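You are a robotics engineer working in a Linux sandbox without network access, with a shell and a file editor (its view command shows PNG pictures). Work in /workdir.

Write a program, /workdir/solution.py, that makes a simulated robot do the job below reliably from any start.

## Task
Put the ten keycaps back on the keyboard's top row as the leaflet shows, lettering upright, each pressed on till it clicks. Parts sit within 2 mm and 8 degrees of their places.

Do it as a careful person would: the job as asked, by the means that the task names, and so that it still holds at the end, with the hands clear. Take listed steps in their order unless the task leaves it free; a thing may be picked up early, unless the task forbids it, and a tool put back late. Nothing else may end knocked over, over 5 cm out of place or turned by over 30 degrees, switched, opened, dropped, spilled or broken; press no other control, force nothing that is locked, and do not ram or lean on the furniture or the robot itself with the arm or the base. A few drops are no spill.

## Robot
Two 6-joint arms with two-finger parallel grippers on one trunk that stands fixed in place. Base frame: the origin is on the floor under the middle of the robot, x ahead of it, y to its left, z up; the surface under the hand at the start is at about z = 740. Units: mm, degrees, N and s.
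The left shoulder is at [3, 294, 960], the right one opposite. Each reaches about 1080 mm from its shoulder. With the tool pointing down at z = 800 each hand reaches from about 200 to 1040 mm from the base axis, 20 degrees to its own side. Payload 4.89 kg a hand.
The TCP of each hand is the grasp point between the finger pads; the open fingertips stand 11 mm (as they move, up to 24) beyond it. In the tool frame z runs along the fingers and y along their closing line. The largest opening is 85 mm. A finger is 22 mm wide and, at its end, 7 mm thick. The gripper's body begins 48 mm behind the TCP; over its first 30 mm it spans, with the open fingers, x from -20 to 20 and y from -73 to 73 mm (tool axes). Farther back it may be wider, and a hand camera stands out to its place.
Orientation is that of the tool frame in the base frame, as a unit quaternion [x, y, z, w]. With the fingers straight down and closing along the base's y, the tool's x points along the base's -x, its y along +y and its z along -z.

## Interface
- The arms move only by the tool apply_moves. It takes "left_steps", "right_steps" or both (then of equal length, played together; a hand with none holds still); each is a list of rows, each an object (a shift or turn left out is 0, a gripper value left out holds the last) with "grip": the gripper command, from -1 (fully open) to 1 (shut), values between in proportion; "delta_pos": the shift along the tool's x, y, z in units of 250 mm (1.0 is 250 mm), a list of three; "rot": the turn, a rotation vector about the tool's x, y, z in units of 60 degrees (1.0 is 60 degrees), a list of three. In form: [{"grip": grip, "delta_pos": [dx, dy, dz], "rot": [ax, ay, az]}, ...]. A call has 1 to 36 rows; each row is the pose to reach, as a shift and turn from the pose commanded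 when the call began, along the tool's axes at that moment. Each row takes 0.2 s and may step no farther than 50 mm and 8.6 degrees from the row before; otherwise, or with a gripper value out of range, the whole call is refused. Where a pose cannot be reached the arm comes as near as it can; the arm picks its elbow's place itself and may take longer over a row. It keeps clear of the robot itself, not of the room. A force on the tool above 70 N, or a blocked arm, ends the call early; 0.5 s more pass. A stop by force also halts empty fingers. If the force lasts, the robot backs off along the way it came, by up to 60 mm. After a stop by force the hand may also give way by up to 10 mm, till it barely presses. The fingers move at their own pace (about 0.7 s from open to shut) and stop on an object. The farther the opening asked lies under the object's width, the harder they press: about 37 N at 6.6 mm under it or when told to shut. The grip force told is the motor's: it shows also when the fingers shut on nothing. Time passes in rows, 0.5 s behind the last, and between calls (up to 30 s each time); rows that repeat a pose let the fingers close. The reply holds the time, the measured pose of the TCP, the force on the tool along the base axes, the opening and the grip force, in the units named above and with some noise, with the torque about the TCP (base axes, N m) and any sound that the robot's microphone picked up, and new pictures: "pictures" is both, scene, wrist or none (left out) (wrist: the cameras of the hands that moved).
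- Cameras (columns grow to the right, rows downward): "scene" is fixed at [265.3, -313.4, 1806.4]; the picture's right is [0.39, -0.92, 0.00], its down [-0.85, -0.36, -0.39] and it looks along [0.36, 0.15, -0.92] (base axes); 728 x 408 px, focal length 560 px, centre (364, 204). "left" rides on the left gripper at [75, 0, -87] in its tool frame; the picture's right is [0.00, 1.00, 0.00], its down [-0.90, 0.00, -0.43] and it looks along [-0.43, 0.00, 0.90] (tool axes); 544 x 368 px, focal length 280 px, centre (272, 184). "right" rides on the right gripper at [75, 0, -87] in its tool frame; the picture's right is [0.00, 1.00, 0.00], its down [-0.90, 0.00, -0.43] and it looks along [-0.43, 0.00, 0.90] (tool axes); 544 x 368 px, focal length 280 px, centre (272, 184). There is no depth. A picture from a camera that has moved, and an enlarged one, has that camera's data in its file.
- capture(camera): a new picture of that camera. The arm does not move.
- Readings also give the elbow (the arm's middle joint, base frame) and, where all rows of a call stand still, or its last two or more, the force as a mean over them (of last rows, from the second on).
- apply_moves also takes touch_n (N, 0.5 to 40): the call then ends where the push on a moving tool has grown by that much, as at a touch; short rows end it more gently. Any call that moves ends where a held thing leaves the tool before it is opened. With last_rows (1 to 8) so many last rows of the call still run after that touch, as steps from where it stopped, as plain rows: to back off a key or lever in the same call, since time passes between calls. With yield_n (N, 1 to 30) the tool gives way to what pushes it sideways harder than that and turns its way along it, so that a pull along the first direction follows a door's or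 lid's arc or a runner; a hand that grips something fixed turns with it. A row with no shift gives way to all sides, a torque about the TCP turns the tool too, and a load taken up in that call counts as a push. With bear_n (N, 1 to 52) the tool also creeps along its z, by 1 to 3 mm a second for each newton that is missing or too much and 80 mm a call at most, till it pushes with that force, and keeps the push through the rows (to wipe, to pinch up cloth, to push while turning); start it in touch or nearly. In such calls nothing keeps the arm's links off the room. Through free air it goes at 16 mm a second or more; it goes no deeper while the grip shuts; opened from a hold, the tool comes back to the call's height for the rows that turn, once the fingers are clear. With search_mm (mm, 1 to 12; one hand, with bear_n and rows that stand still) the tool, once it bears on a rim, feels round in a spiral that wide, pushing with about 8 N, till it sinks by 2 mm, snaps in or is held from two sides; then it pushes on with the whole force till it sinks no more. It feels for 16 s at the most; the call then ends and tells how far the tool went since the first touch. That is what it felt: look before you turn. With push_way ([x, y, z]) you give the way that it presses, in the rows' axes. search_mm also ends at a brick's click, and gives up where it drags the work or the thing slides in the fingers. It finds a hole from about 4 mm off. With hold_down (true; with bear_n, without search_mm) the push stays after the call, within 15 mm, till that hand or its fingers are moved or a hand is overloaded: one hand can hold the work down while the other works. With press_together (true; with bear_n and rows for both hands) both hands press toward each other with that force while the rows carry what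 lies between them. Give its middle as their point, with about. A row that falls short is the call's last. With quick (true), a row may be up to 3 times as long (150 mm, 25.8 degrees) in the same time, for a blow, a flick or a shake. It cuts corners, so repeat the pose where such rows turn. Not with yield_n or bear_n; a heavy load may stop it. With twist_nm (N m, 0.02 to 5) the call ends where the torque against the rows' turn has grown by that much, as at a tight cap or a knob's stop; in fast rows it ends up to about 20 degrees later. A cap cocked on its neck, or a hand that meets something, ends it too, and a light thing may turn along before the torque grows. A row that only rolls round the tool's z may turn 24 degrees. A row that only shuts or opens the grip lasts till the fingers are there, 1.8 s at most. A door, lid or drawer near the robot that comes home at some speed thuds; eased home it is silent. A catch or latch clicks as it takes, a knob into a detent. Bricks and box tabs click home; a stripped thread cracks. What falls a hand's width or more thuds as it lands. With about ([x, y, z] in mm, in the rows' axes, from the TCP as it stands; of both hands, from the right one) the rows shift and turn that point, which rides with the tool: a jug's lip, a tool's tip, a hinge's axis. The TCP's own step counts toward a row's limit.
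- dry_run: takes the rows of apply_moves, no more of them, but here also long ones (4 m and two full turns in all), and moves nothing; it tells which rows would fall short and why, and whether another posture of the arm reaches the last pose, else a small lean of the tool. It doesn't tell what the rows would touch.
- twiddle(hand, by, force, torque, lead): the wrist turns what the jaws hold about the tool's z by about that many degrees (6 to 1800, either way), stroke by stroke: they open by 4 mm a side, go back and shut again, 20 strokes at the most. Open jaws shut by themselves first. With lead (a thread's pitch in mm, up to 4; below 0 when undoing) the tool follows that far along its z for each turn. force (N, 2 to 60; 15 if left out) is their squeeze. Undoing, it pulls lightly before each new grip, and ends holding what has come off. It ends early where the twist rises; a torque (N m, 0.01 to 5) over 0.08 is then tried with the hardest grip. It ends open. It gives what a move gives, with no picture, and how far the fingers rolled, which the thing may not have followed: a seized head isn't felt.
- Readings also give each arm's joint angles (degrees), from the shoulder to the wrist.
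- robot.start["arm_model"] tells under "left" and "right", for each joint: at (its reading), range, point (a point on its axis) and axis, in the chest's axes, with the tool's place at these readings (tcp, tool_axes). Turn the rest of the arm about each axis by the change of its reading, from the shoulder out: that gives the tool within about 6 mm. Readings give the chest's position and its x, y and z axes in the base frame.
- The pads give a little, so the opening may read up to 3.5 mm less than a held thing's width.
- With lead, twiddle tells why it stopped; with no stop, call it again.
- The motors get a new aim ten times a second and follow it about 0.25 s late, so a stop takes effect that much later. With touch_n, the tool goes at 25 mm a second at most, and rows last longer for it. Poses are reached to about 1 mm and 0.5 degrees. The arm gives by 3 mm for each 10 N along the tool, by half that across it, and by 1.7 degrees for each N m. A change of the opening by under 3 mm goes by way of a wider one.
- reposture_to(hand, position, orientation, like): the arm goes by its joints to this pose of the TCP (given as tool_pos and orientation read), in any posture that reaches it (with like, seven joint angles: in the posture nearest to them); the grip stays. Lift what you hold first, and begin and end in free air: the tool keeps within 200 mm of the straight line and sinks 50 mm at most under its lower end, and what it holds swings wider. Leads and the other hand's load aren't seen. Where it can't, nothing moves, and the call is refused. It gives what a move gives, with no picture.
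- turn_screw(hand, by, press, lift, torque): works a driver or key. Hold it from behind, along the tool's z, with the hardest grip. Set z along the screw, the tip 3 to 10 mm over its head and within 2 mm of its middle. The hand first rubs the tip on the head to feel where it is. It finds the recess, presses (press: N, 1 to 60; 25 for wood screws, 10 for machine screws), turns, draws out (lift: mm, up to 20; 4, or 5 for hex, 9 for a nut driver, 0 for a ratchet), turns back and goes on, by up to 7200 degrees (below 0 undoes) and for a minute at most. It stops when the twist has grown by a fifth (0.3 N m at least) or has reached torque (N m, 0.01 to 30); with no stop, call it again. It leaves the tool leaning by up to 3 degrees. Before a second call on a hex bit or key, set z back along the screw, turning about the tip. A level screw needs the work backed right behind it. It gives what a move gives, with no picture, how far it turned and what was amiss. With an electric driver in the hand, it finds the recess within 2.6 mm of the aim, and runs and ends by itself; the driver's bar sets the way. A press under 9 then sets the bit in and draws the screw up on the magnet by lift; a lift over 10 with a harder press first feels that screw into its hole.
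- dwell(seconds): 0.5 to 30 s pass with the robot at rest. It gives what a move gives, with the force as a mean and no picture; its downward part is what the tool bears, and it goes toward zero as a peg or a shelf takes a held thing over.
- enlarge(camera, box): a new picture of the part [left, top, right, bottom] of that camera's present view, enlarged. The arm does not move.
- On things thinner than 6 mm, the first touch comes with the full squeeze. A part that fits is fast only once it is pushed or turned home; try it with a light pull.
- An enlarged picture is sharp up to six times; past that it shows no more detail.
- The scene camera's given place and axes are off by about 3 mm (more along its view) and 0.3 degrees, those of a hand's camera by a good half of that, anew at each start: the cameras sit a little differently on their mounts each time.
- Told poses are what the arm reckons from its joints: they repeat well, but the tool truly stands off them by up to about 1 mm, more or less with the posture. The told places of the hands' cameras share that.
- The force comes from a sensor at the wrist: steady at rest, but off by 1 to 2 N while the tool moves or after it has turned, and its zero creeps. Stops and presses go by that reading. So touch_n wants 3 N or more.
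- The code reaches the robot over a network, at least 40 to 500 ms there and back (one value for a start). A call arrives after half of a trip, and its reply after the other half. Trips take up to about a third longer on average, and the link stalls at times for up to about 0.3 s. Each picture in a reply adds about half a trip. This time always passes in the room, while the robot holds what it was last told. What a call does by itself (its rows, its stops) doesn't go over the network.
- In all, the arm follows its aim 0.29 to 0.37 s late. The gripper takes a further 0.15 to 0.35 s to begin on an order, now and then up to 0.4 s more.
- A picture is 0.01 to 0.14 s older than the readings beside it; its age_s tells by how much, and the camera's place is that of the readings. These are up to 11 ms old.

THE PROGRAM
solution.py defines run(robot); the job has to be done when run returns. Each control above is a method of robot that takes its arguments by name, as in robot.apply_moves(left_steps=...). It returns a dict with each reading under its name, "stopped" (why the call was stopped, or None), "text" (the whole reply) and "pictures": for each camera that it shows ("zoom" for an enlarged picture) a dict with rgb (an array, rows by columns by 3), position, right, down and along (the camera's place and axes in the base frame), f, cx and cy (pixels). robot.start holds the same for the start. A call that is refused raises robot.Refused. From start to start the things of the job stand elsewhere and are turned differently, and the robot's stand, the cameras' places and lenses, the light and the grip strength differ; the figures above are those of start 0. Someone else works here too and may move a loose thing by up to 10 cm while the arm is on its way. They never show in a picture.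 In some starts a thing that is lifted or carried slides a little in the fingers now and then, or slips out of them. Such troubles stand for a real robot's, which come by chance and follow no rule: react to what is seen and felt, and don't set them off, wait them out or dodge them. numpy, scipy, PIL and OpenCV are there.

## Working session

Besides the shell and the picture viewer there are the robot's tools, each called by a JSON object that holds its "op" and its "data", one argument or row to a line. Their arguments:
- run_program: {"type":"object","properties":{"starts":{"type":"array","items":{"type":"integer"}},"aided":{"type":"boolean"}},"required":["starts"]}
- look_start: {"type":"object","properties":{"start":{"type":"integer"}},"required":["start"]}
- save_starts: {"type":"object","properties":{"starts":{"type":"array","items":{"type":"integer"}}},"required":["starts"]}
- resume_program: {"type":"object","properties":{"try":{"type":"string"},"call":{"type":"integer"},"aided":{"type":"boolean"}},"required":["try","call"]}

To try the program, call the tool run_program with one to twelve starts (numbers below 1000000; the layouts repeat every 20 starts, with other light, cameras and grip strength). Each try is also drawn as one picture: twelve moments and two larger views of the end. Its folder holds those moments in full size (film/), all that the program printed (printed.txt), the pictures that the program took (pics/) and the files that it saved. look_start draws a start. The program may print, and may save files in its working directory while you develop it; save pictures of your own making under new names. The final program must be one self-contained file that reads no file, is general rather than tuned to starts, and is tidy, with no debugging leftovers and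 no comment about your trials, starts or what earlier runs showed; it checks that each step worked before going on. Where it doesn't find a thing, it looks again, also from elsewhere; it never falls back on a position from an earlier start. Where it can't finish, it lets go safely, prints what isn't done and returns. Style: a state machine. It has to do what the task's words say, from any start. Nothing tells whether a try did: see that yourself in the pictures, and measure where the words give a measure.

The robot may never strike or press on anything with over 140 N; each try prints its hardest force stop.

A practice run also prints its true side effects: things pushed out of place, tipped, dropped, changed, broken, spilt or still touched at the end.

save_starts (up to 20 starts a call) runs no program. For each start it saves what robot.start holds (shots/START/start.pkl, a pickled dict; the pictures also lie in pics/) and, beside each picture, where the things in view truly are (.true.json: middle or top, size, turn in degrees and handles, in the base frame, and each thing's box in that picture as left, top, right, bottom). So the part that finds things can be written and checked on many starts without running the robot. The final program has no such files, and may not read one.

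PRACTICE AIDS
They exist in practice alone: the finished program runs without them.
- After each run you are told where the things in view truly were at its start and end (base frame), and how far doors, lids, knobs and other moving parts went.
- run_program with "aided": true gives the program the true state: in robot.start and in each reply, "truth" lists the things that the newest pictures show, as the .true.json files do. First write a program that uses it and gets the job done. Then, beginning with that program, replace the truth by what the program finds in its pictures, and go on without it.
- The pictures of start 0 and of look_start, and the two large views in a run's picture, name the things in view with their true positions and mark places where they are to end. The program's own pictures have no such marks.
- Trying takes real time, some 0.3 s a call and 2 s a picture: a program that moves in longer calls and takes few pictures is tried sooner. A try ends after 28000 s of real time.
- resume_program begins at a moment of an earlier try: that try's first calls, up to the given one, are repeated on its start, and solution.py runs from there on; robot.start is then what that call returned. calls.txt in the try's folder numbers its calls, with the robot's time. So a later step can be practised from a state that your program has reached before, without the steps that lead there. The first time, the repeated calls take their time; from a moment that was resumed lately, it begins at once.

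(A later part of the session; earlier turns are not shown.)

```bash
cd /workdir && sed -n 1,520p dev/body.py
```

```text
# ---------------------------------------------------------------- geometry

def turn(vector):
    return Rotation.from_rotvec(vector, degrees=True).as_matrix()


def wrap(angle):
    return (angle + 180) % 360 - 180


def downward(yaw):
    """Tool orientation with the fingers straight down; at yaw 0 they close along the base's y."""
    return turn(yaw * UP) @ np.diag([-1.0, 1.0, -1.0])


def at_height(point, z):
    return np.array([point[0], point[1], z])


def grid(half_x, half_y, step):
    """Points of the plane z = 0, arranged as the pixels of a picture taken from above."""
    x, y = (np.arange(-round(half / step), round(half / step) + 1) * step for half in (half_x, half_y))
    x, y = np.meshgrid(x, -y)
    return np.dstack([x, y, np.zeros_like(x)])


def disc(diameter):
    size = 2 * int(diameter / 2) + 1
    return cv2.getStructuringElement(cv2.MORPH_ELLIPSE, (size, size))


@dataclass
class Pose:
    position: np.ndarray
    rotation: np.ndarray

    @classmethod
    def of(cls, values):
        """The pose given by a shift and a rotation vector."""
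        return cls(np.asarray(values[:3], float), turn(values[3:]))

    def __matmul__(self, other):
        return Pose(self.to_outer(other.position), self.rotation @ other.rotation)

    def inverse(self):
        return Pose(-self.position @ self.rotation, self.rotation.T)

    def to_outer(self, points):
        return self.position + np.asarray(points) @ self.rotation.T

    def to_inner(self, points):
        return (np.asarray(points) - self.position) @ self.rotation

    def shifted(self, shift):
        return Pose(self.position + shift, self.rotation)

    def at_height(self, z):
        return Pose(at_height(self.position, z), self.rotation)

    def offset_to(self, other):
        """Shift and rotation vector that lead to the other pose, along this pose's axes."""
        step = self.inverse() @ other
        return np.r_[step.position, Rotation.from_matrix(step.rotation).as_rotvec(degrees=True)]

    def near(self, other, distance, angle):
        offset = self.offset_to(other)
        return np.linalg.norm(offset[:3]) <= distance and np.linalg.norm(offset[3:]) <= angle

    @property
    def yaw(self):
        return np.degrees(np.arctan2(-self.rotation[0, 1], self.rotation[1, 1]))

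    @property
    def tilt(self):
        return np.degrees(np.arccos(np.clip(self.rotation[2, 2], -1, 1)))


def level(position, yaw):
    return Pose(np.asarray(position, float), turn(yaw * UP))


# ---------------------------------------------------------------- vision

class View:
    """A picture with the pose of its camera."""

    def __init__(self, picture, correction):
        self.rgb = picture['rgb']
        self.focal = picture['f']
        self.centre = np.array([picture['cx'], picture['cy']])
        axes = np.column_stack([picture[name] for name in ('right', 'down', 'along')])
        self.told = Pose(np.array(picture['position']), axes)
        self.pose = self.told @ Pose.of(correction)

    def project(self, points):
        local = self.pose.to_inner(points)
        return self.centre + self.focal * local[..., :2] / np.maximum(local[..., 2:], 1.0)

    def on_plane(self, pixels, z):
        flat = (np.asarray(pixels) - self.centre) / self.focal
        rays = np.insert(flat, 2, 1.0, axis=-1) @ self.pose.rotation.T
        return self.pose.position + rays * (z - self.pose.position[2]) / rays[..., 2:]

    def scale(self, point):
        """Pixels per mm at this point."""
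        return self.focal / max(self.pose.to_inner(point)[2], 1.0)

    def sample(self, image, points, border=cv2.BORDER_REPLICATE):
        pixels = (self.project(points) - 0.5).astype(np.float32)
        return cv2.remap(image, pixels, None, cv2.INTER_LINEAR, borderMode=border)

    def log_channels(self):
        return np.log(self.rgb.astype(np.float32) + 8).transpose(2, 0, 1)


@dataclass
class Cap:
    """A cap's pose lies on its top face, with x along the lettering and y toward the lettering's top."""
    number: int
    pose: Pose
    match: float = 1.0


def draw_label(number):
    """The lettering of a cap, on 20 by 20 mm at 0.05 mm a pixel."""
    rings = [np.array([point.split(',') for point in ring.split()], float) + (101 * place, 0)
             for place, sign in enumerate(f'F{number}') for ring in GLYPHS[sign].split('/')]
    corners = np.vstack(rings)
    middle = (corners.min(0) + corners.max(0)) / 2
    scale = np.array([4, -4]) * (1.0 if number < 10 else 0.823)
    canvas = np.zeros((1600, 1600), np.uint8)
    cv2.fillPoly(canvas, [np.int32((ring - middle) * scale + 800) for ring in rings], 1)
    return cv2.resize(canvas.astype(np.float32), (400, 400), interpolation=cv2.INTER_AREA)


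def label_templates(points, blur):
    pixels = (points[..., :2] * (20, -20) + 199.5).astype(np.float32)
    return {n: cv2.remap(cv2.GaussianBlur(draw_label(n), (0, 0), 20 * blur), pixels, None, cv2.INTER_LINEAR)
            for n in SLOT}


COARSE_LABELS = label_templates(grid(6.6, 4.5, 0.3), 0.35)
FINE_POINTS = grid(6.6, 4.2, 0.2)
FINE_LABELS = label_templates(FINE_POINTS, 0.25)


def normalised(values):
    values = values.ravel() - values.mean()
    return values / (np.linalg.norm(values) + 1e-9)


def fit_label(view, ink, number, guess, tilt):
    """Refines a label's pose; tilt is how far its face may be expected to lean from the guess."""
    wanted = normalised(FINE_LABELS[number])
    restraint = 0.014 / np.array([20, 20, 20, tilt, tilt, 40])

    def errors(values):
        pixels = view.project((guess @ Pose.of(values)).to_outer(FINE_POINTS.reshape(-1, 3))) - 0.5
        seen = map_coordinates(ink, pixels.T[::-1], order=1, mode='nearest', output=float)
        return np.r_[normalised(seen) - wanted, values * restraint]

    def slopes(values):
        return np.column_stack([errors(values + d) - errors(values - d) for d in 0.05 * np.eye(6)]) / 0.1

    fit = least_squares(errors, np.zeros(6), slopes, method='lm', x_scale=1.0, max_nfev=30, ftol=1e-4)
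    return Cap(number, guess @ Pose.of(fit.x), 1 - np.sum(fit.fun[:-6] ** 2) / 2)


def read_label(view, plane, reach, numbers, tilt):
    """The best of these labels within reach of the plane's origin, at any turn; None if none matches."""
    scale = view.scale(plane.position)
    grey = cv2.GaussianBlur(view.rgb.max(2).astype(np.float32), (0, 0), max(0.5, 0.1 * scale))
    ink = 1 - grey / (cv2.morphologyEx(grey, cv2.MORPH_CLOSE, disc(3 * scale)) + 4)
    ink = cv2.GaussianBlur(ink, (0, 0), 0.2 * scale)
    points, places = grid(reach + 6.6, reach + 4.5, 0.3), grid(reach, reach, 0.3)
    scores, guesses = Counter(), {}
    for angle in range(0, 360, 10):
        frame = plane @ level((0, 0, 0), angle)
        patch = view.sample(ink, frame.to_outer(points))
        for number in numbers:
            matches = cv2.matchTemplate(patch, COARSE_LABELS[number], cv2.TM_CCOEFF_NORMED)
            _, score, _, (column, row) = cv2.minMaxLoc(matches)
            if score > max(scores[number], 0.55):
                scores[number], guesses[number] = score, frame @ level(places[row, column], 0)
    fits = [fit_label(view, ink, number, guesses[number], tilt) for number, _ in scores.most_common(4)]
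    return max((cap for cap in fits if cap.match >= GOOD_MATCH), key=lambda cap: cap.match, default=None)


def cap_blobs(view):
    """Pixels of cap-sized patches that are paler, bluer or greener than their ground, the clearest first."""
    step, z = 2.0, TABLE + CAP_HEIGHT
    half = 1.25 * (view.pose.position[2] - z)
    points = view.on_plane([view.centre[0], FINGER_ROW / 2], z) + grid(half, half, step)
    red, green, blue = view.log_channels()
    strength = 0
    for feature in (blue, green - red + 3):
        flat = np.uint8(np.clip(40 * view.sample(feature, points), 0, 255))
        solid = cv2.morphologyEx(cv2.medianBlur(flat, 5), cv2.MORPH_OPEN, disc(10 / step))
        ground = np.maximum(cv2.medianBlur(flat, 21), cv2.morphologyEx(solid, cv2.MORPH_OPEN, disc(28 / step)))
        strength = np.maximum(strength, (solid.astype(np.float32) - ground) / 40)
    strength = cv2.GaussianBlur(strength, (0, 0), 4 / step)
    pixels = view.project(points)
    peaks = (strength == cv2.dilate(strength, disc(20 / step))) & (strength > 0.2)
    peaks &= np.all((pixels > 8) & (pixels < (view.rgb.shape[1] - 8, FINGER_ROW)), axis=2)
    return pixels[peaks][np.argsort(-strength[peaks])]


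def stem_pixels(view):
    """Middles of the red patches that have the size of a switch stem."""
    red, green, _ = cv2.GaussianBlur(view.rgb.astype(np.float32), (0, 0), 0.8).transpose(2, 0, 1)
    _, _, boxes, middles = cv2.connectedComponentsWithStats(np.uint8(red > 1.6 * green + 8))
    pixels = []
    for (left, top, width, height, area), middle in zip(boxes[1:], middles[1:] + 0.5):
        whole = left > 1 and top > 1 and left + width < red.shape[1] - 1 and top + height < FINGER_ROW
        if whole and 5 < np.sqrt(area) / view.scale(view.on_plane(middle, STEM_Z)) < 12:
            pixels.append(middle)
    return np.reshape(pixels, (-1, 2))


def stem_places(row):
    return row.to_outer([(SLOT[n], 0, STEM_Z - SEATED_Z) for n in WANTED])


def find_row(view):
    """The row's frame, from the pattern of its bare stems; None if too few of them show."""
    spots = view.on_plane(stem_pixels(view), STEM_Z) @ (1, 1j, 0)
    pattern = np.array([SLOT[n] for n in WANTED])
    first, second, slot_a, slot_b = np.meshgrid(spots, spots, pattern, pattern)
    apart = slot_b - slot_a > 4 * PITCH
    heading = (second - first)[apart] / (slot_b - slot_a)[apart]
    origin = first[apart] - heading * slot_a[apart]
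    if not len(origin):
        return None
    misses = np.abs((origin[:, None] + heading[:, None] * pattern)[..., None] - spots).min(2)
    scores = np.maximum(1 - (misses / 3) ** 2, 0).sum(1) * (np.abs(np.abs(heading) - 1) < 0.1)
    best = scores.argmax()
    if scores[best] < 8.2:
        return None
    return level((origin[best].real, origin[best].imag, SEATED_Z), np.angle(heading[best], deg=True))


def calibrate(views, row):
    """The correction of a camera's mount, and the row's frame, that make its views of the stems agree."""
    seen = [stem_pixels(view) for view in views]
    restraint = 0.3 / np.array([4, 4, 8, 0.25, 0.25, 0.25, 20, 20, 5])

    def row_at(values):
        return row @ level((values[6], values[7], 0), values[8])

    def errors(values):
        stems, found = stem_places(row_at(values))[:, :2], []
        for view, pixels in zip(views, seen):
            view.pose = view.told @ Pose.of(values[:6])
            misses = view.on_plane(pixels, STEM_Z)[:, None, :2] - stems
            found.append(misses[np.arange(len(misses)), np.linalg.norm(misses, axis=2).argmin(1)].ravel())
        return np.concatenate(found + [values * restraint])

    fit = least_squares(errors, np.zeros(9), loss='soft_l1', f_scale=0.5)
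    fit = least_squares(errors, fit.x, loss='cauchy', f_scale=0.5)
    agreeing = np.sum(np.linalg.norm(fit.fun[:-9].reshape(-1, 2), axis=1) < 1.2)
    print('DEV calibration', fit.x.round(2), agreeing, [len(s) for s in seen], np.abs(fit.fun[:-9]).mean().round(2))
    return (fit.x[:6], row_at(fit.x)) if agreeing >= 15 else None


class TableMap:
    """How high things may stand on the table, judged from where bare wood shows."""
    STEP = 2.0
    TRAY_FLOOR, TRAY_RIM = 4.0, 9.0
    LEAFLET_SLOPE, LEAFLET_HEIGHT = 1.6, 265.0

    def __init__(self, row, views):
        local = grid(640, 420, self.STEP)
        self.cells = row.at_height(TABLE).to_outer(local + KEYBOARD_MIDDLE)
        wood = np.any([view.sample(self.wood_in(view), self.cells, cv2.BORDER_CONSTANT) for view in views], axis=0)
        covered = cv2.morphologyEx(np.uint8(~wood), cv2.MORPH_OPEN, disc(26 / self.STEP))
        self.height = np.where(cv2.erode(covered, disc(16 / self.STEP)), self.TRAY_FLOOR, self.TRAY_RIM * covered)
        self.height[np.all(np.abs(local[..., :2]) <= KEYBOARD_HALF, axis=2)] = SEATED_Z - TABLE
        # Whatever stands well behind the keyboard is taken to rise as the leaflet does.
        for line in np.flatnonzero(local[:, 0, 1] > 2 * KEYBOARD_HALF[1])[::-1]:
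            risen = self.height[line + 1] + self.LEAFLET_SLOPE * self.STEP
            self.height[line] = covered[line] * np.clip(risen, self.TRAY_RIM, self.LEAFLET_HEIGHT)

    @staticmethod
    def wood_in(view):
        red, _, blue = view.log_channels()
        warmth = cv2.GaussianBlur(red - blue, (0, 0), 0.8)
        usual = np.percentile(warmth[:FINGER_ROW], 85)
        return np.uint8((warmth > 0.55 * usual) & (view.rgb[..., 0] > 55))

    def tops(self, around, radius):
        """Points on top of the things near a place."""
        chosen = (self.height > 0) & (np.linalg.norm((self.cells - around)[..., :2], axis=2) < radius)
        return self.cells[chosen] + self.height[chosen, None] * UP

    def free_spot(self, near, caps):
        """The place on the table nearest to the given one with room for a hand."""
        room = self.STEP * cv2.distanceTransform(np.uint8(self.height == 0), cv2.DIST_L2, 5)
        for cap in caps:
            room = np.minimum(room, np.linalg.norm((self.cells - cap.pose.position)[..., :2], axis=2) - CAP_WIDTH)
        cost = np.linalg.norm((self.cells - near)[..., :2], axis=2) - 10 * np.minimum(room, 45)
        return self.cells[np.unravel_index(cost.argmin(), cost.shape)]


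def clearance(tool, points):
    """The least room between a hand with its fingers ready and these points; below 0 if it meets them."""
    finger = READY / 2
    tiers = [(-11, 11, finger + 8, FINGERTIP), (-11, 11, finger + 15, 14), (-20, 20, 45, -5),
             (-20, 20, 70, -30), (-60, 100, 42, -75)]
    x, y, z = tool.to_inner(points).T
    return min(np.max([low - x, x - high, np.abs(y) - half, z - end], axis=0).min(initial=100)
               for low, high, half, end in tiers)


# ---------------------------------------------------------------- hands

class Interrupted(Exception):
    """A move through free air didn't get to its end."""


class Hand:
    """One arm with its gripper and camera. All moves start from the measured pose."""

    def __init__(self, robot, side, parking):
        self.robot, self.side = robot, side
        self.outward = 1 if side == 'left' else -1
        self.parking = Pose(np.array([*parking, SURVEY_Z]), downward(0))
        self.reply = robot.start
        self.height_error = 0.0
        self.correction = np.zeros(6)
        self.lens = View(robot.start['pictures'][side], self.correction)
        self.mount = self.pose.inverse() @ self.lens.told
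        self.clicked = False
        self.slots = set()

    @property
    def pose(self):
        position = np.array(self.reply[f'{self.side}_tool_pos']) - self.height_error * UP
        return Pose(position, Rotation.from_quat(self.reply[f'{self.side}_orientation']).as_matrix())

    @property
    def gap(self):
        return self.reply[f'{self.side}_finger_gap']

    @property
    def holds_cap(self):
        return abs(self.gap - CAP_WIDTH) < 3 and self.reply[f'{self.side}_grasp_force'] > 8

    def steps_to(self, poses):
        offsets = [self.pose.offset_to(pose) for pose in poses]
        return [{'delta_pos': (offset[:3] / 250).tolist(), 'rot': (offset[3:] / 60).tolist()} for offset in offsets]

    def send(self, steps, **options):
        """Plays the steps; True if they all ran."""
        self.reply = self.robot.apply_moves(**{f'{self.side}_steps': steps}, **options)
        self.clicked |= 'snap' in str(self.reply.get('heard', ''))
        if self.reply['stopped'] or self.reply.get('heard'):
            print('DEV   ', self.side, self.reply['time_s'], self.pose.position.round(1), self.reply[f'{self.side}_wrist_force'], self.gap, self.reply['stopped'], self.reply.get('heard'))
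        return not self.reply['stopped']

    def path(self, waypoints, stride, swing):
        """Poses along straight lines through the waypoints; the wrist never turns past its back."""
        poses = [self.pose]
        for goal in waypoints:
            ends = [goal]
            if abs(goal.yaw - poses[-1].yaw) > 150:
                middle = (goal.position + poses[-1].position) / 2
                ends.insert(0, Pose(middle, downward((goal.yaw + poses[-1].yaw) / 2)))
            for end in ends:
                start, offset = poses[-1], poses[-1].offset_to(end)
                count = int(np.ceil(max(np.linalg.norm(offset[:3]) / stride, np.linalg.norm(offset[3:]) / swing)))
                poses += [start @ Pose.of(offset * (index + 1) / count) for index in range(count)]
        return poses[1:] or poses

    def follow(self, waypoints, stride=40.0, **options):
        """Moves through the waypoints; True if nothing stopped the hand."""
        poses = self.path(waypoints, stride, 7.5)
        for first in range(0, len(poses), 20):
            steps = self.steps_to(poses[first:first + 20])
            if not self.send(steps + steps[-1:], **options):
                return False
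        return True

    def go(self, *waypoints, within=3.0, **options):
        """Moves through free air and ends this near to the last waypoint."""
        goal = waypoints[-1]
        for _ in range(3):
            if not self.follow(waypoints, **options):
                raise Interrupted(self.reply['stopped'])
            if self.pose.near(goal, within, within):
                return
            waypoints = [goal]
        if not self.pose.near(goal, within + 1, within + 1):
            raise Interrupted('the arm fell short')

    def feel(self, shift, force, stride=1.0):
        """Creeps by this shift; True if the hand met something with this force on the way."""
        return not self.follow([self.pose.shifted(shift)], stride, touch_n=force)

    def reaches(self, *waypoints):
        steps = self.steps_to(self.path(waypoints, 400, 80))
        return 'fall short' not in self.robot.dry_run(**{f'{self.side}_steps': steps})['text']

    def set_gap(self, gap):
        return self.send([{'grip': 1 - 2 * gap / OPEN}])

    def look(self):
        return View(self.robot.capture(camera=self.side)['pictures'][self.side], self.correction)

    def zoom(self, point, radius):
        """An enlarged view of the surroundings of a point."""
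        self.lens.pose = self.pose @ self.mount @ Pose.of(self.correction)
        size = np.array(self.lens.rgb.shape[1::-1], float)
        half = size * np.clip(radius * self.lens.scale(point) / size[1], 1 / 12, 1 / 2)
        middle = np.clip(self.lens.project(point), half, size - half)
        box = np.clip(np.r_[middle - half, middle + half], 0, np.r_[size, size])
        return View(self.robot.enlarge(camera=self.side, box=box.tolist())['pictures']['zoom'], self.correction)

    def read(self, plane, reach=9.0, numbers=SLOT, tilt=1.0):
        return read_label(self.zoom(plane.position, reach + 9), plane, reach, numbers, tilt)


# ---------------------------------------------------------------- the job

class State(Enum):
    FIND_ROW = auto()
    CALIBRATE = auto()
    SURVEY = auto()
    FEEL_TABLE = auto()
    CHOOSE = auto()
    SEARCH = auto()
    APPROACH = auto()
    GRASP = auto()
    CARRY = auto()
    SEAT = auto()
    VERIFY = auto()
    PRESS = auto()
    SET_DOWN = auto()
    RECOVER = auto()
    INSPECT = auto()
    FINISH = auto()
    DONE = auto()


@dataclass
class Grasp:
    pose: Pose
    crosswise: bool     # by the cap's sides, which leaves the fingers no room on the keyboard
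    room: float


class Job:
    """The state machine: each state is the method of its name and returns the next state."""

    def __init__(self, robot):
        self.robot = robot
        self.hands = [Hand(robot, 'left', (420, 380)), Hand(robot, 'right', (420, -330))]
        self.hand = self.hands[0]
        self.row = None
        self.map = None
        self.loose = {}             # number -> Cap
        self.last_seen = {}         # number -> where to look first for a cap that has gone
        self.seated = set(FIXED)
        self.attempts = Counter()
        self.blocked = set()        # (number, crosswise) of grips that the fingers found no room for
        self.number = None          # the cap being worked on
        self.plan = None            # its Grasp
        self.held = None            # its pose in the tool's frame
        self.target = None          # its pose when seated
        self.pushes = 0
        self.interruptions = 0

    def run(self):
        state = State.FIND_ROW
        while state is not State.DONE:
            print('DEV', state.name, self.number, self.hand.side, self.hand.reply['time_s'])
            try:
                state = getattr(self, state.name.lower())()
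            except (Interrupted, self.robot.Refused) as trouble:
                print(f'{state.name} was interrupted: {trouble}')
                self.interruptions += 1
                if state is State.FINISH:
                    state = State.DONE
                else:
                    state = State.RECOVER if self.interruptions < 40 else State.FINISH
        missing = [f'F{n}' for n in sorted(set(WANTED) - self.seated)]
        print(f'Not done: {", ".join(missing)} not seated.' if missing else 'All ten keycaps are seated.')

    # ------------------------------------------------------------ shared steps

    def slot(self, number):
        return self.row @ level((SLOT[number], 0, 0), 0)

    def beside_keyboard(self, along, back, z):
        """A point given from the keyboard's middle."""
        return at_height(self.row.to_outer(KEYBOARD_MIDDLE + (along, back, 0)), z)

    def route(self, hand, goal):
        """Waypoints to a goal: up first, and no sideways travel or turning behind the row, by the leaflet."""
        start = hand.pose.at_height(max(hand.pose.position[2], WORK_Z))
        if self.row is None:
            return start, goal
        back = self.row.rotation[:, 1]
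        ends = [pose.shifted(-back * max(self.row.to_inner(pose.position)[1], 0)) for pose in (start, goal)]
        return (start, goal) if start.near(goal, 15, 15) else (start, *ends, goal)

    def travel(self, goal, **options):
        self.hand.go(*self.route(self.hand, goal), **options)

    def park(self, hand):
        if not hand.pose.near(hand.parking, 10, 10):
            hand.go(*self.route(hand, hand.parking))

    def use(self, hand):
        """Makes this hand the working one, with the other out of its way."""
        self.hand = hand
        for other in self.hands:
            if other is not hand:
                self.park(other)
```

```bash
cd /workdir && sed -n 520,820p dev/body.py
```

```text
                self.park(other)

    def hands_for(self, point):
        """Both hands, the one on the point's side of the keyboard first."""
        middle = self.beside_keyboard(0, 0, TABLE)[1] / 2 if self.row else 0
        return self.hands if point[1] >= middle else self.hands[::-1]

    def look_from(self, point, yaw=0.0):
        """A picture taken with the TCP at this point; None if no hand gets there."""
        goal = Pose(np.asarray(point, float), downward(yaw))
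        for hand in self.hands_for(point):
            self.use(hand)
            if hand.reaches(*self.route(hand, goal)):
                self.travel(goal)
                return hand.look()
        return None

    def note_caps(self, view, wanted):
        """Reads the blobs of a view that aren't known caps, till the wanted caps are found."""
        for pixel in cap_blobs(view)[:14]:
            if wanted <= set(self.loose):
                return
            known = [cap.pose.position for cap in self.loose.values()] + [self.slot(n).position for n in self.seated]
            if np.linalg.norm(view.project(known) - pixel, axis=1).min() < 10 * view.scale(known[0]):
                continue
            point = view.on_plane(pixel, SEATED_Z + CAP_HEIGHT)
            if np.any(np.abs(self.row.to_inner(point) - KEYBOARD_MIDDLE)[:2] > KEYBOARD_HALF):
                point = view.on_plane(pixel, TABLE + CAP_HEIGHT)
            cap = self.hand.read(level(point, 0))
            print('DEV   blob', point.round(0), cap and (cap.number, cap.pose.position.round(1), round(cap.pose.yaw), round(cap.match, 3)))
            if cap and cap.number not in self.seated:
                self.loose[cap.number] = cap

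    def free_spot(self):
        return self.map.free_spot(self.beside_keyboard(0, -150, TABLE), self.loose.values())

    def lose_cap(self, place):
        self.loose.pop(self.number, None)
        self.last_seen[self.number] = place
        self.held = None
        return State.CHOOSE

    def grasps(self, cap):
        """The ways to grip a cap, the best first."""
        tops = [self.map.tops(cap.pose.position, 160)]
        tops += [other.pose.to_outer(grid(9, 9, 3).reshape(-1, 3)) for other in self.loose.values() if other is not cap]
        tops = np.vstack(tops)
        # The fingers are wider than the cap: their overhang is kept away from a seated neighbour.
        aside = 2.0 * ((cap.number - 1 in self.seated) - (cap.number + 1 in self.seated))
        options = []
        for quarter in range(4):
            crosswise, yaw = quarter % 2 == 1, wrap(cap.pose.yaw + 90 * quarter)
            if abs(yaw) < 135:
                position = cap.pose.to_outer((0 if crosswise else aside, 0, 0)) + (FINGERTIP - GRIP_DEPTH) * UP
                pose = Pose(position, downward(yaw))
                options.append(Grasp(pose, crosswise, clearance(pose, tops)))
        return sorted(options, key=lambda grasp: ((cap.number, grasp.crosswise) in self.blocked, -min(grasp.room, 1),
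                                                  grasp.crosswise, abs(grasp.pose.yaw) - 10 * min(grasp.room, 25)))

    def reference(self):
        """The seated cap nearest to the present cap's slot."""
        return min(self.seated, key=lambda n: (abs(SLOT[n] - SLOT[self.number]), -n))

    def measure_held(self):
        """Updates the held cap's pose in the hand; False if its lettering doesn't show there."""
        cap = self.hand.read(self.hand.pose @ self.held, 6.0, [self.number], tilt=6.0)
        if cap:
            self.held = self.hand.pose.inverse() @ cap.pose
            print('DEV   held', self.held.position.round(2), (self.held.rotation[:, 2]).round(3), round(self.held.yaw, 1), round(cap.match, 3))
        return cap is not None

    def sits_well(self, cap, place):
        return cap is not None and place.near(cap.pose, 1.5, 6)

    # ------------------------------------------------------------ states

    def find_row(self):
        for hand in self.hands:
            hand.set_gap(READY)
        for x, y in [(690, 0), (600, 0), (690, -200), (690, 200), (760, 0), (500, 0), (560, -250), (560, 250)]:
            view = self.look_from((x, y, SURVEY_Z))
            self.row = view and find_row(view)
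            if self.row:
                return State.CALIBRATE
        print('The row of bare switches was not found.')
        return State.FINISH

    def calibrate(self):
        """Each hand views the stems from several sides, and learns which slots it reaches."""
        for hand in self.hands[::-1]:
            self.use(hand)
            spot = self.slot(3 if hand.outward > 0 else 8).position
            views = []
            for yaw, z in [(0, WORK_Z + 70), (90, WORK_Z + 10), (0, WORK_Z), (-90, WORK_Z + 10)]:
                goal = Pose(at_height(spot, z), downward(self.row.yaw + 90 + yaw))
                if hand.reaches(*self.route(hand, goal)):
                    self.travel(goal)
                    views.append(hand.look())
            result = calibrate(views, self.row)
            if result:
                hand.correction, self.row = result
            for number in WANTED:
                beyond = self.slot(number).to_outer((45 * hand.outward, 0, 0))
                if hand.reaches(*(Pose(at_height(beyond, WORK_Z), downward(self.row.yaw + yaw)) for yaw in (0, 180))):
                    hand.slots.add(number)
            print('DEV', hand.side, sorted(hand.slots), self.row.position.round(2), round(self.row.yaw, 2))
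        return State.SURVEY

    def survey(self):
        views = []
        for along, back in [(0, 110), (-270, 110), (-270, -40), (-270, -200), (270, -200), (270, -40), (270, 110)]:
            view = self.look_from(self.beside_keyboard(along, back, SURVEY_Z))
            if view:
                views.append(view)
                self.note_caps(view, set(WANTED) - self.seated)
        self.map = TableMap(self.row, views)
        cv2.imwrite('map.png', np.uint8(np.clip(np.sqrt(self.map.height) * 20, 0, 255)))  # DEV
        return State.FEEL_TABLE

    def feel_table(self):
        """A light touch on the table tells each hand how high its fingertips are."""
        for hand in self.hands[::-1]:
            self.use(hand)
            spot = Pose(self.free_spot(), downward(0))
            self.travel(spot.at_height(WORK_Z))
            hand.go(spot.at_height(TABLE + FINGERTIP + 14), stride=5.0, touch_n=5)
            if hand.feel(-20 * UP, 4):
                error = hand.pose.position[2] - FINGERTIP - TABLE
                print('DEV table', error, hand.reply[f'{hand.side}_wrist_force'])
                if abs(error) < 6:
                    hand.height_error += error
            self.travel(spot.at_height(WORK_Z))
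        return State.CHOOSE

    def choose(self):
        """Takes the next cap, and a hand and a grip for it."""
        waiting = [n for n in WANTED if n not in self.seated and self.attempts[n] < ATTEMPTS]
        if not waiting:
            return State.INSPECT
        self.number = waiting[0]
        self.attempts[self.number] += 1
        cap = self.loose.get(self.number)
        if cap is None:
            return State.SEARCH
        grasps = self.grasps(cap)
        print('DEV   grasps', [(round(g.pose.yaw), g.crosswise, round(g.room, 1)) for g in grasps])
        for hand in sorted(self.hands_for(cap.pose.position), key=lambda hand: self.number not in hand.slots):
            self.use(hand)
            for grasp in grasps:
                if hand.reaches(*self.route(hand, grasp.pose.at_height(WORK_Z)), grasp.pose):
                    self.plan = grasp
                    return State.APPROACH
        print(f'F{self.number} is out of reach.')
        self.attempts[self.number] = ATTEMPTS
        return State.CHOOSE

    def search(self):
        """Looks for the cap near where it was, then all over the table."""
        spots = [(along, back) for along in (-330, -110, 110, 330) for back in (110, -20, -150, -240)]
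        points = [self.beside_keyboard(along, back, SURVEY_Z - 30) for along, back in spots]
        place = self.last_seen.get(self.number)
        if place is not None:
            along, back, _ = self.row.to_inner(place) - KEYBOARD_MIDDLE
            points.sort(key=lambda point: np.linalg.norm(point - place))
            points.insert(0, self.beside_keyboard(np.clip(along, -330, 330), np.clip(back, -240, 110), SURVEY_Z))
        for point in points:
            view = self.look_from(point)
            if view:
                self.note_caps(view, {self.number})
            if self.number in self.loose:
                return State.CHOOSE
        self.attempts[self.number] = ATTEMPTS
        return State.CHOOSE

    def approach(self):
        """Goes over the cap and makes sure that it is the right one and still lies there."""
        expected = self.loose[self.number].pose
        self.travel(self.plan.pose.at_height(WORK_Z))
        cap = self.hand.read(expected, 15.0, tilt=3.0)
        if cap is None or cap.number != self.number:
            return self.lose_cap(expected.position)
        self.loose[self.number] = cap
        print('DEV   cap', cap.pose.position.round(1), round(cap.pose.yaw, 1), round(cap.pose.tilt, 1), round(cap.match, 3), expected.offset_to(cap.pose).round(1))
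        if not expected.near(cap.pose, 8, 10):
            return State.CHOOSE
        self.plan = min(self.grasps(cap), key=lambda grasp: abs(grasp.pose.yaw - self.plan.pose.yaw))
        return State.GRASP

    def grasp(self):
        hand, cap = self.hand, self.loose[self.number]
        over = self.plan.pose.shifted((GRIP_DEPTH + 4) * UP)
        hand.go(over, within=0.5, stride=5.0, touch_n=6)
        if hand.feel(self.plan.pose.position - over.position, 4):
            hand.follow([hand.pose.shifted(1.2 * UP)])
        depth = cap.pose.position[2] + FINGERTIP - hand.pose.position[2]
        print('DEV   depth', round(depth, 1), hand.reply[f'{hand.side}_wrist_force'])
        if depth >= LEAST_GRIP_DEPTH:
            hand.set_gap(HOLD)
            print('DEV   gap', hand.gap, hand.reply[f'{hand.side}_grasp_force'], hand.reply[f'{hand.side}_wrist_force'])
        if not hand.holds_cap:
            self.blocked ^= {(self.number, self.plan.crosswise)}
            hand.set_gap(READY)
            hand.go(hand.pose.at_height(WORK_Z))
            return State.CHOOSE
        self.held = hand.pose.inverse() @ cap.pose
        del self.loose[self.number]
        self.blocked.clear()
        self.pushes = 0
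        hand.go(hand.pose.at_height(WORK_Z), stride=15.0)
        return State.SET_DOWN if self.plan.crosswise or self.number not in hand.slots else State.CARRY

    def carry(self):
        """Brings the cap over the row, and finds its place from the nearest seated cap."""
        hand, reference = self.hand, self.reference()
        rotation = downward(self.row.yaw + (0 if self.held.rotation[1, 1] > 0 else 180))
        self.travel(Pose(at_height(self.slot(reference).position - 12 * rotation[:, 0], WORK_Z), rotation))
        if not hand.holds_cap:
            return State.RECOVER
        neighbour = hand.read(self.slot(reference), 6.0, [reference])
        if neighbour is None or not self.measure_held():
            return State.SET_DOWN
        print('DEV   neighbour', self.slot(reference).offset_to(neighbour.pose).round(2))
        self.target = level(neighbour.pose.position, self.row.yaw) @ level((SLOT[self.number] - SLOT[reference], 0, 0), 0)
        return State.SEAT

    def seat(self):
        """Lines the cap up over its stem and pushes till it clicks."""
        hand = self.hand
        over = self.target.shifted((CAP_HEIGHT + 3) * UP)
        goal = over @ self.held.inverse()
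        hand.go(goal.at_height(WORK_Z), goal, stride=15.0)
        if not self.measure_held():
            return State.SET_DOWN
        hand.go(over @ self.held.inverse(), within=0.3)
        hand.clicked = False
        hand.feel(-(CAP_HEIGHT + 12) * UP, 10)
        print('DEV   pushed', self.target.offset_to(hand.pose @ self.held).round(2), hand.clicked)
        if hand.clicked:
            hand.set_gap(READY)
            self.held = None
            hand.go(hand.pose.at_height(WORK_Z), stride=10.0)
            return State.VERIFY
        self.pushes += 1
        hand.go(hand.pose.at_height(WORK_Z), stride=10.0)
        return State.CARRY if self.pushes < 3 else State.SET_DOWN

    def verify(self):
        cap = self.hand.read(self.target, 9.0, [self.number], tilt=6.0)
        if cap is None:
            return self.lose_cap(self.target.position)
        print('DEV   verify', self.target.offset_to(cap.pose).round(2))
        if self.sits_well(cap, self.target):
            self.seated.add(self.number)
            print(f'F{self.number} is seated.')
        else:
            self.loose[self.number] = cap
        return State.CHOOSE

    def set_down(self):
        """Lays the held cap on a free spot that both hands reach, for a new grip."""
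        hand = self.hand
        spot = Pose(self.free_spot(), downward(0))
        self.travel(spot.at_height(WORK_Z))
        hand.go(spot.at_height(TABLE + CAP_HEIGHT + self.held.position[2] + 7), stride=10.0)
        hand.feel(-12 * UP, 4)
        self.loose[self.number] = Cap(self.number, hand.pose @ self.held)
        hand.set_gap(READY)
        self.held = None
        hand.go(hand.pose.at_height(WORK_Z), stride=15.0)
        return State.CHOOSE

    def recover(self):
        """Backs away upward after a stop, and goes on from what the hand still holds."""
        hand = self.hand
        place = hand.pose.position
        hand.go(hand.pose.at_height(max(place[2], WORK_Z)), stride=10.0)
        if self.map is None:
            return State.FIND_ROW
        if self.held is None:
            return State.CHOOSE
        if hand.holds_cap:
            return State.SET_DOWN
        print(f'F{self.number} has slipped out of the fingers.')
        hand.set_gap(READY)
        hand.look()  # DEV
        return self.lose_cap(place)

    def inspect(self):
        return State.FINISH

    def finish(self):
        for hand in self.hands:
            self.park(hand)
        return State.DONE


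def run(robot):
    Job(robot).run()
```

```bash
cd /workdir && sed 's/np.float64//g; s/stopped in row \([0-9]*\) ([a-z]* hand): the force on the tool changed.*tool got/TOUCH\1/' runs/009_start2/printed.txt | cut -c1-220 | head -150; head -60 runs/009_start2/calls.txt | cut -c1-200
```

```text
DEV FIND_ROW None left 0.0
DEV CALIBRATE None left 8.8
DEV calibration [ 0.27 -1.03 -0.18 -0.08  0.04  0.01 -0.24 -0.45  0.27] 28 [10, 3, 10, 5] 0.15
DEV right [] [681.93 -18.89 770.  ] -89.84
DEV calibration [-1.09 -0.76 -0.49 -0.07 -0.01  0.02  0.94  0.22 -0.13] 27 [10, 5, 9, 3] 0.18
DEV left [1, 2, 3, 4, 5, 6, 7, 8, 9, 10] [682.15 -19.84 770.  ] -89.97
DEV SURVEY None left 66.4
DEV   blob [ 777. -431.  750.] (2, array([ 779.4, -434.8,  748.7]), 84, (0.996))
DEV   blob [ 729. -323.  750.] (8, array([ 731. , -327.9,  747.9]), -53, (0.997))
DEV   blob [ 833. -353.  750.] (5, array([ 836. , -354.4,  749.6]), 67, (0.994))
DEV   blob [737. -39. 750.] (7, array([736.5, -38.6, 749.9]), -62, (0.998))
DEV   blob [ 737. -201.  750.] (4, array([ 737.9, -201.7,  748.9]), 99, (0.997))
DEV   blob [847. 191. 750.] (10, array([848.3, 193.8, 750.5]), 157, (0.994))
DEV   blob [ 743. -101.  750.] (9, array([ 745.4, -101.9,  749.6]), 34, (0.998))
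DEV   blob [690.  -9. 780.] None
DEV   blob [668.  18. 780.] None
DEV   blob [690. -91. 780.] None
DEV   blob [690. -51. 780.] None
DEV   blob [690. -35. 780.] None
DEV   blob [673.  28. 750.] None
DEV   blob [795. 110. 750.] None
DEV   blob [867. 106. 750.] None
DEV   blob [869. 284. 750.] None
DEV   blob [689.   8. 780.] None
DEV   blob [482. -33. 750.] (1, array([481.6, -34.7, 750.9]), 171, (0.997))
DEV   blob [677.   7. 780.] None
DEV   blob [688.  31. 750.] None
DEV   blob [408. -39. 750.] (6, array([407.7, -40.2, 750.5]), -177, (0.998))
DEV   blob [ 539. -377.  750.] (3, array([ 538.4, -377.3,  753.5]), 55, (0.997))
DEV FEEL_TABLE None right 133.2
DEV    right 146.2 [ 479.7 -115.1  763.9] [-0.1, 0.0, 0.5] 22.8 TOUCH18 None
DEV table -0.3000000000000682 [-0.1, 0.0, 0.5]
DEV    left 163.9 [ 479.8 -115.1  763.4] [-0.1, -0.7, 1.0] 22.3 TOUCH18 None
DEV table -0.8000000000000682 [-0.1, -0.7, 1.0]
DEV CHOOSE None left 165.8
DEV   grasps [(-23, False, (2.9)), (67, True, (-0.8)), (-113, True, (-4.2))]
DEV APPROACH 10 left 165.8
DEV   cap [848.8 191.4 750.4] 157.3 0.6 0.998 [-1.4  2.1 -0.1  0.8 -0.3 -0.2]
DEV GRASP 10 left 170.7
DEV   depth 8.0 [-0.3, 0.0, 0.0]
DEV   gap 17.3 31.2 [0.0, 0.0, 0.1]
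DEV CARRY 10 left 184.6
DEV    left 187.3 [681.7 151.7 820.6] [0.3, 0.6, 0.1] 3.1 stopped in row 9 (left hand): the held thing left the tool; the commanded pose is now the measured one None
CARRY was interrupted: stopped in row 9 (left hand): the held thing left the tool; the commanded pose is now the measured one
DEV RECOVER 10 left 187.3
F10 has slipped out of the fingers.
DEV CHOOSE 10 left 190.7
DEV SEARCH 10 left 190.7
DEV   blob [595.  53. 750.] None
DEV   blob [797. 109. 750.] None
DEV   blob [675.  31. 750.] None
DEV   blob [684.   5. 780.] None
DEV   blob [631.  20. 780.] None
DEV   blob [855. 280. 750.] None
DEV   blob [795. 112. 750.] None
DEV   blob [671.  28. 750.] None
DEV   blob [594.  54. 750.] None
DEV   blob [676.  30. 750.] None
DEV   blob [669.  27. 780.] None
DEV   blob [689.  -4. 780.] None
DEV   blob [796. 110. 750.] None
DEV   blob [689. -84. 780.] None
DEV   blob [631. -11. 780.] None
DEV   blob [679. -85. 780.] None
DEV   blob [594.  55. 750.] None
DEV   blob [679.  -2. 780.] None
DEV   blob [657.  29. 780.] None
DEV   blob [ 679. -163.  780.] None
DEV   blob [ 650. -205.  780.] None
DEV   blob [597.  52. 750.] None
DEV   blob [568.  24. 780.] None
DEV   blob [566. -23. 780.] None
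DEV   blob [566.   0. 780.] None
DEV   blob [594.  54. 750.] None
DEV   blob [ 567. -169.  780.] None
DEV   blob [ 565. -144.  780.] None
DEV   blob [567. -29. 780.] None
DEV   blob [ 567. -191.  780.] None
DEV   blob [ 565. -111.  780.] None
DEV   blob [ 630. -183.  780.] None
DEV   blob [ 690. -101.  780.] None
DEV   blob [ 690. -181.  780.] None
DEV   blob [ 630. -201.  780.] None
DEV   blob [690. -21. 780.] None
DEV   blob [668.   8. 780.] None
DEV   blob [588.  32. 780.] None
DEV   blob [654.  13. 780.] None
DEV   blob [576.  31. 780.] None
DEV   blob [ 631. -252.  780.] None
DEV   blob [ 791. -298.  750.] None
DEV   blob [ 671. -256.  750.] None
DEV   blob [ 689. -196.  780.] None
DEV   blob [ 672. -259.  750.] None
DEV   blob [ 568. -257.  750.] None
DEV   blob [ 569. -254.  780.] None
DEV CHOOSE 10 right 305.6
DEV   grasps [(34, False, (2.8)), (-56, True, (0.8)), (124, True, (0.8))]
DEV APPROACH 9 left 259.7
DEV   cap [ 744.8 -103.6  749.7] 33.8 0.5 0.999 [-1.4 -1.1  0.1 -0.2  0.1 -0.2]
DEV GRASP 9 left 314.1
DEV   depth 8.1 [-0.2, 0.4, 0.4]
DEV   gap 17.3 31.7 [-0.4, -0.1, 0.3]
DEV CARRY 9 left 326.8
DEV   held [ 0.71 -0.22 16.42] [ 0.005 -0.013 -1.   ] 0.2 0.993
DEV   neighbour [ 0.12 -0.19  0.68  0.13 -0.17  0.01]
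DEV SEAT 9 left 333.7
DEV   held [ 1.07 -0.2  16.22] [ 0.003 -0.013 -1.   ] 0.2 0.991
DEV    left 345.7 [ 682.6 -192.6  786.4] [-0.1, 0.0, 0.6] 17.3 TOUCH21 snap
DEV   pushed [ 0.1   0.12 -0.5   0.02 -0.06  0.14] True
DEV VERIFY 9 left 349.9
DEV   verify [ 0.24 -0.3  -0.66 -0.33 -0.85  0.2 ]
F9 is seated.
DEV CHOOSE 9 left 349.9
DEV   grasps [(-53, False, (13.2)), (127, False, (13.2)), (37, True, (22.0))]
DEV APPROACH 8 right 308.8
DEV   cap [ 730.  -328.   749.5] -53.2 0.2 0.999 [-0.6 -0.9  1.7 -0.1 -0.1 -0.1]
DEV GRASP 8 right 361.9
DEV   depth 8.6 [-0.1, -0.3, 0.6]
DEV   gap 17.3 32.3 [-0.3, -0.1, 0.2]
DEV SET_DOWN 8 right 375.5
DEV    right 384.9 [ 479.4 -115.2  765.4] [-0.2, 0.1, 0.1] 17.3 TOUCH10 None
DEV CHOOSE 8 right 389.1
DEV   grasps [(0, False, (25.1)), (-90, True, (26.0)), (90, True, (26.0))]
DEV APPROACH 8 left 357.7
DEV   cap [ 481.9 -115.5  749.6] 0.0 0.3 0.999 [ 0.3 -0.5 -0.1 -0.3  0.2 -0.2]
DEV GRASP 8 left 397.1
DEV   depth 8.7 [-1.2, 0.5, -0.5]
DEV   gap 17.3 31.5 [-1.0, 0.3, -0.3]
DEV CARRY 8 left 409.8
DEV   held [-1.22  0.   15.46] [-0.012  0.001 -1.   ] -0.3 0.994
DEV   neighbour [ 0.01 -0.51  0.29  0.01 -0.26  0.29]
DEV SEAT 8 left 413.7
DEV   held [-1.16 -0.43 15.  ] [-0.016  0.003 -1.   ] -0.2 0.996
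DEV    left 428.5 [ 682.1 -161.3  785.7] [-0.1, -1.3, 1.2] 17.3 TOUCH20 snap
DEV   pushed [ 0.01  0.01  0.42  0.1  -0.12 -0.04] True
DEV VERIFY 8 left 432.8
DEV   verify [ 0.41 -0.06  0.07 -0.17 -0.43 -0.39]
F8 is seated.
DEV CHOOSE 8 left 432.8
DEV   grasps [(-62, False, (1.1)), (118, False, (1.1)), (28, True, (1.1))]
DEV APPROACH 7 left 432.8
DEV   cap [736.4 -40.7 749.1] -61.6 0.9 0.999 [ 1.8 -1.1 -0.8  0.6 -1.1 -0.1]
DEV GRASP 7 left 437.1
DEV   depth 8.2 [0.0, 0.6, 0.6]
DEV   gap 17.3 31.7 [-0.5, 0.1, 0.3]
DEV CARRY 7 left 451.3
DEV   held [-1.59 -0.39 14.77] [ 0.002  0.004 -1.   ] -0.1 0.995
DEV   neighbour [ 0.5  -0.49  0.26 -0.03 -0.16 -0.3 ]
DEV SEAT 7 left 454.3
DEV   held [-1.42 -0.25 14.58] [-0.004  0.006 -1.   ] -0.3 0.995
1 1.5 s apply_moves
2 3.6 s apply_moves
3 5.9 s apply_moves
4 6.4 s dry_run
5 8.8 s apply_moves
6 9.3 s capture
7 13.6 s apply_moves
8 14.2 s dry_run
9 17.6 s apply_moves
10 18.1 s capture
11 18.9 s dry_run
12 22.9 s apply_moves
13 23.6 s capture
14 24.4 s dry_run
15 28.4 s apply_moves
16 28.9 s capture
17 29.6 s dry_run
18 33.8 s apply_moves
19 34.5 s capture
20 35.4 s dry_run
21 35.9 s dry_run
22 36.5 s dry_run
23 37.0 s dry_run
24 37.5 s dry_run
25 38.1 s dry_run
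26 38.7 s dry_run
27 39.3 s dry_run
28 39.8 s dry_run
29 40.4 s dry_run
30 44.6 s apply_moves
31 45.3 s dry_run
32 49.6 s apply_moves
33 50.2 s capture
34 51.0 s dry_run
35 55.2 s apply_moves
36 55.7 s capture
37 56.6 s dry_run
38 60.7 s apply_moves
39 61.2 s capture
40 62.0 s dry_run
41 66.4 s apply_moves
42 67.0 s capture
43 67.7 s dry_run
44 68.3 s dry_run
45 68.9 s dry_run
46 69.4 s dry_run
47 69.9 s dry_run
48 70.5 s dry_run
49 71.0 s dry_run
50 71.7 s dry_run
51 72.2 s dry_run
52 72.7 s dry_run
53 77.0 s apply_moves
54 77.6 s dry_run
55 81.2 s apply_moves
56 81.8 s capture
57 82.7 s enlarge
58 84.1 s enlarge
59 85.1 s enlarge
60 86.2 s enlarge
```

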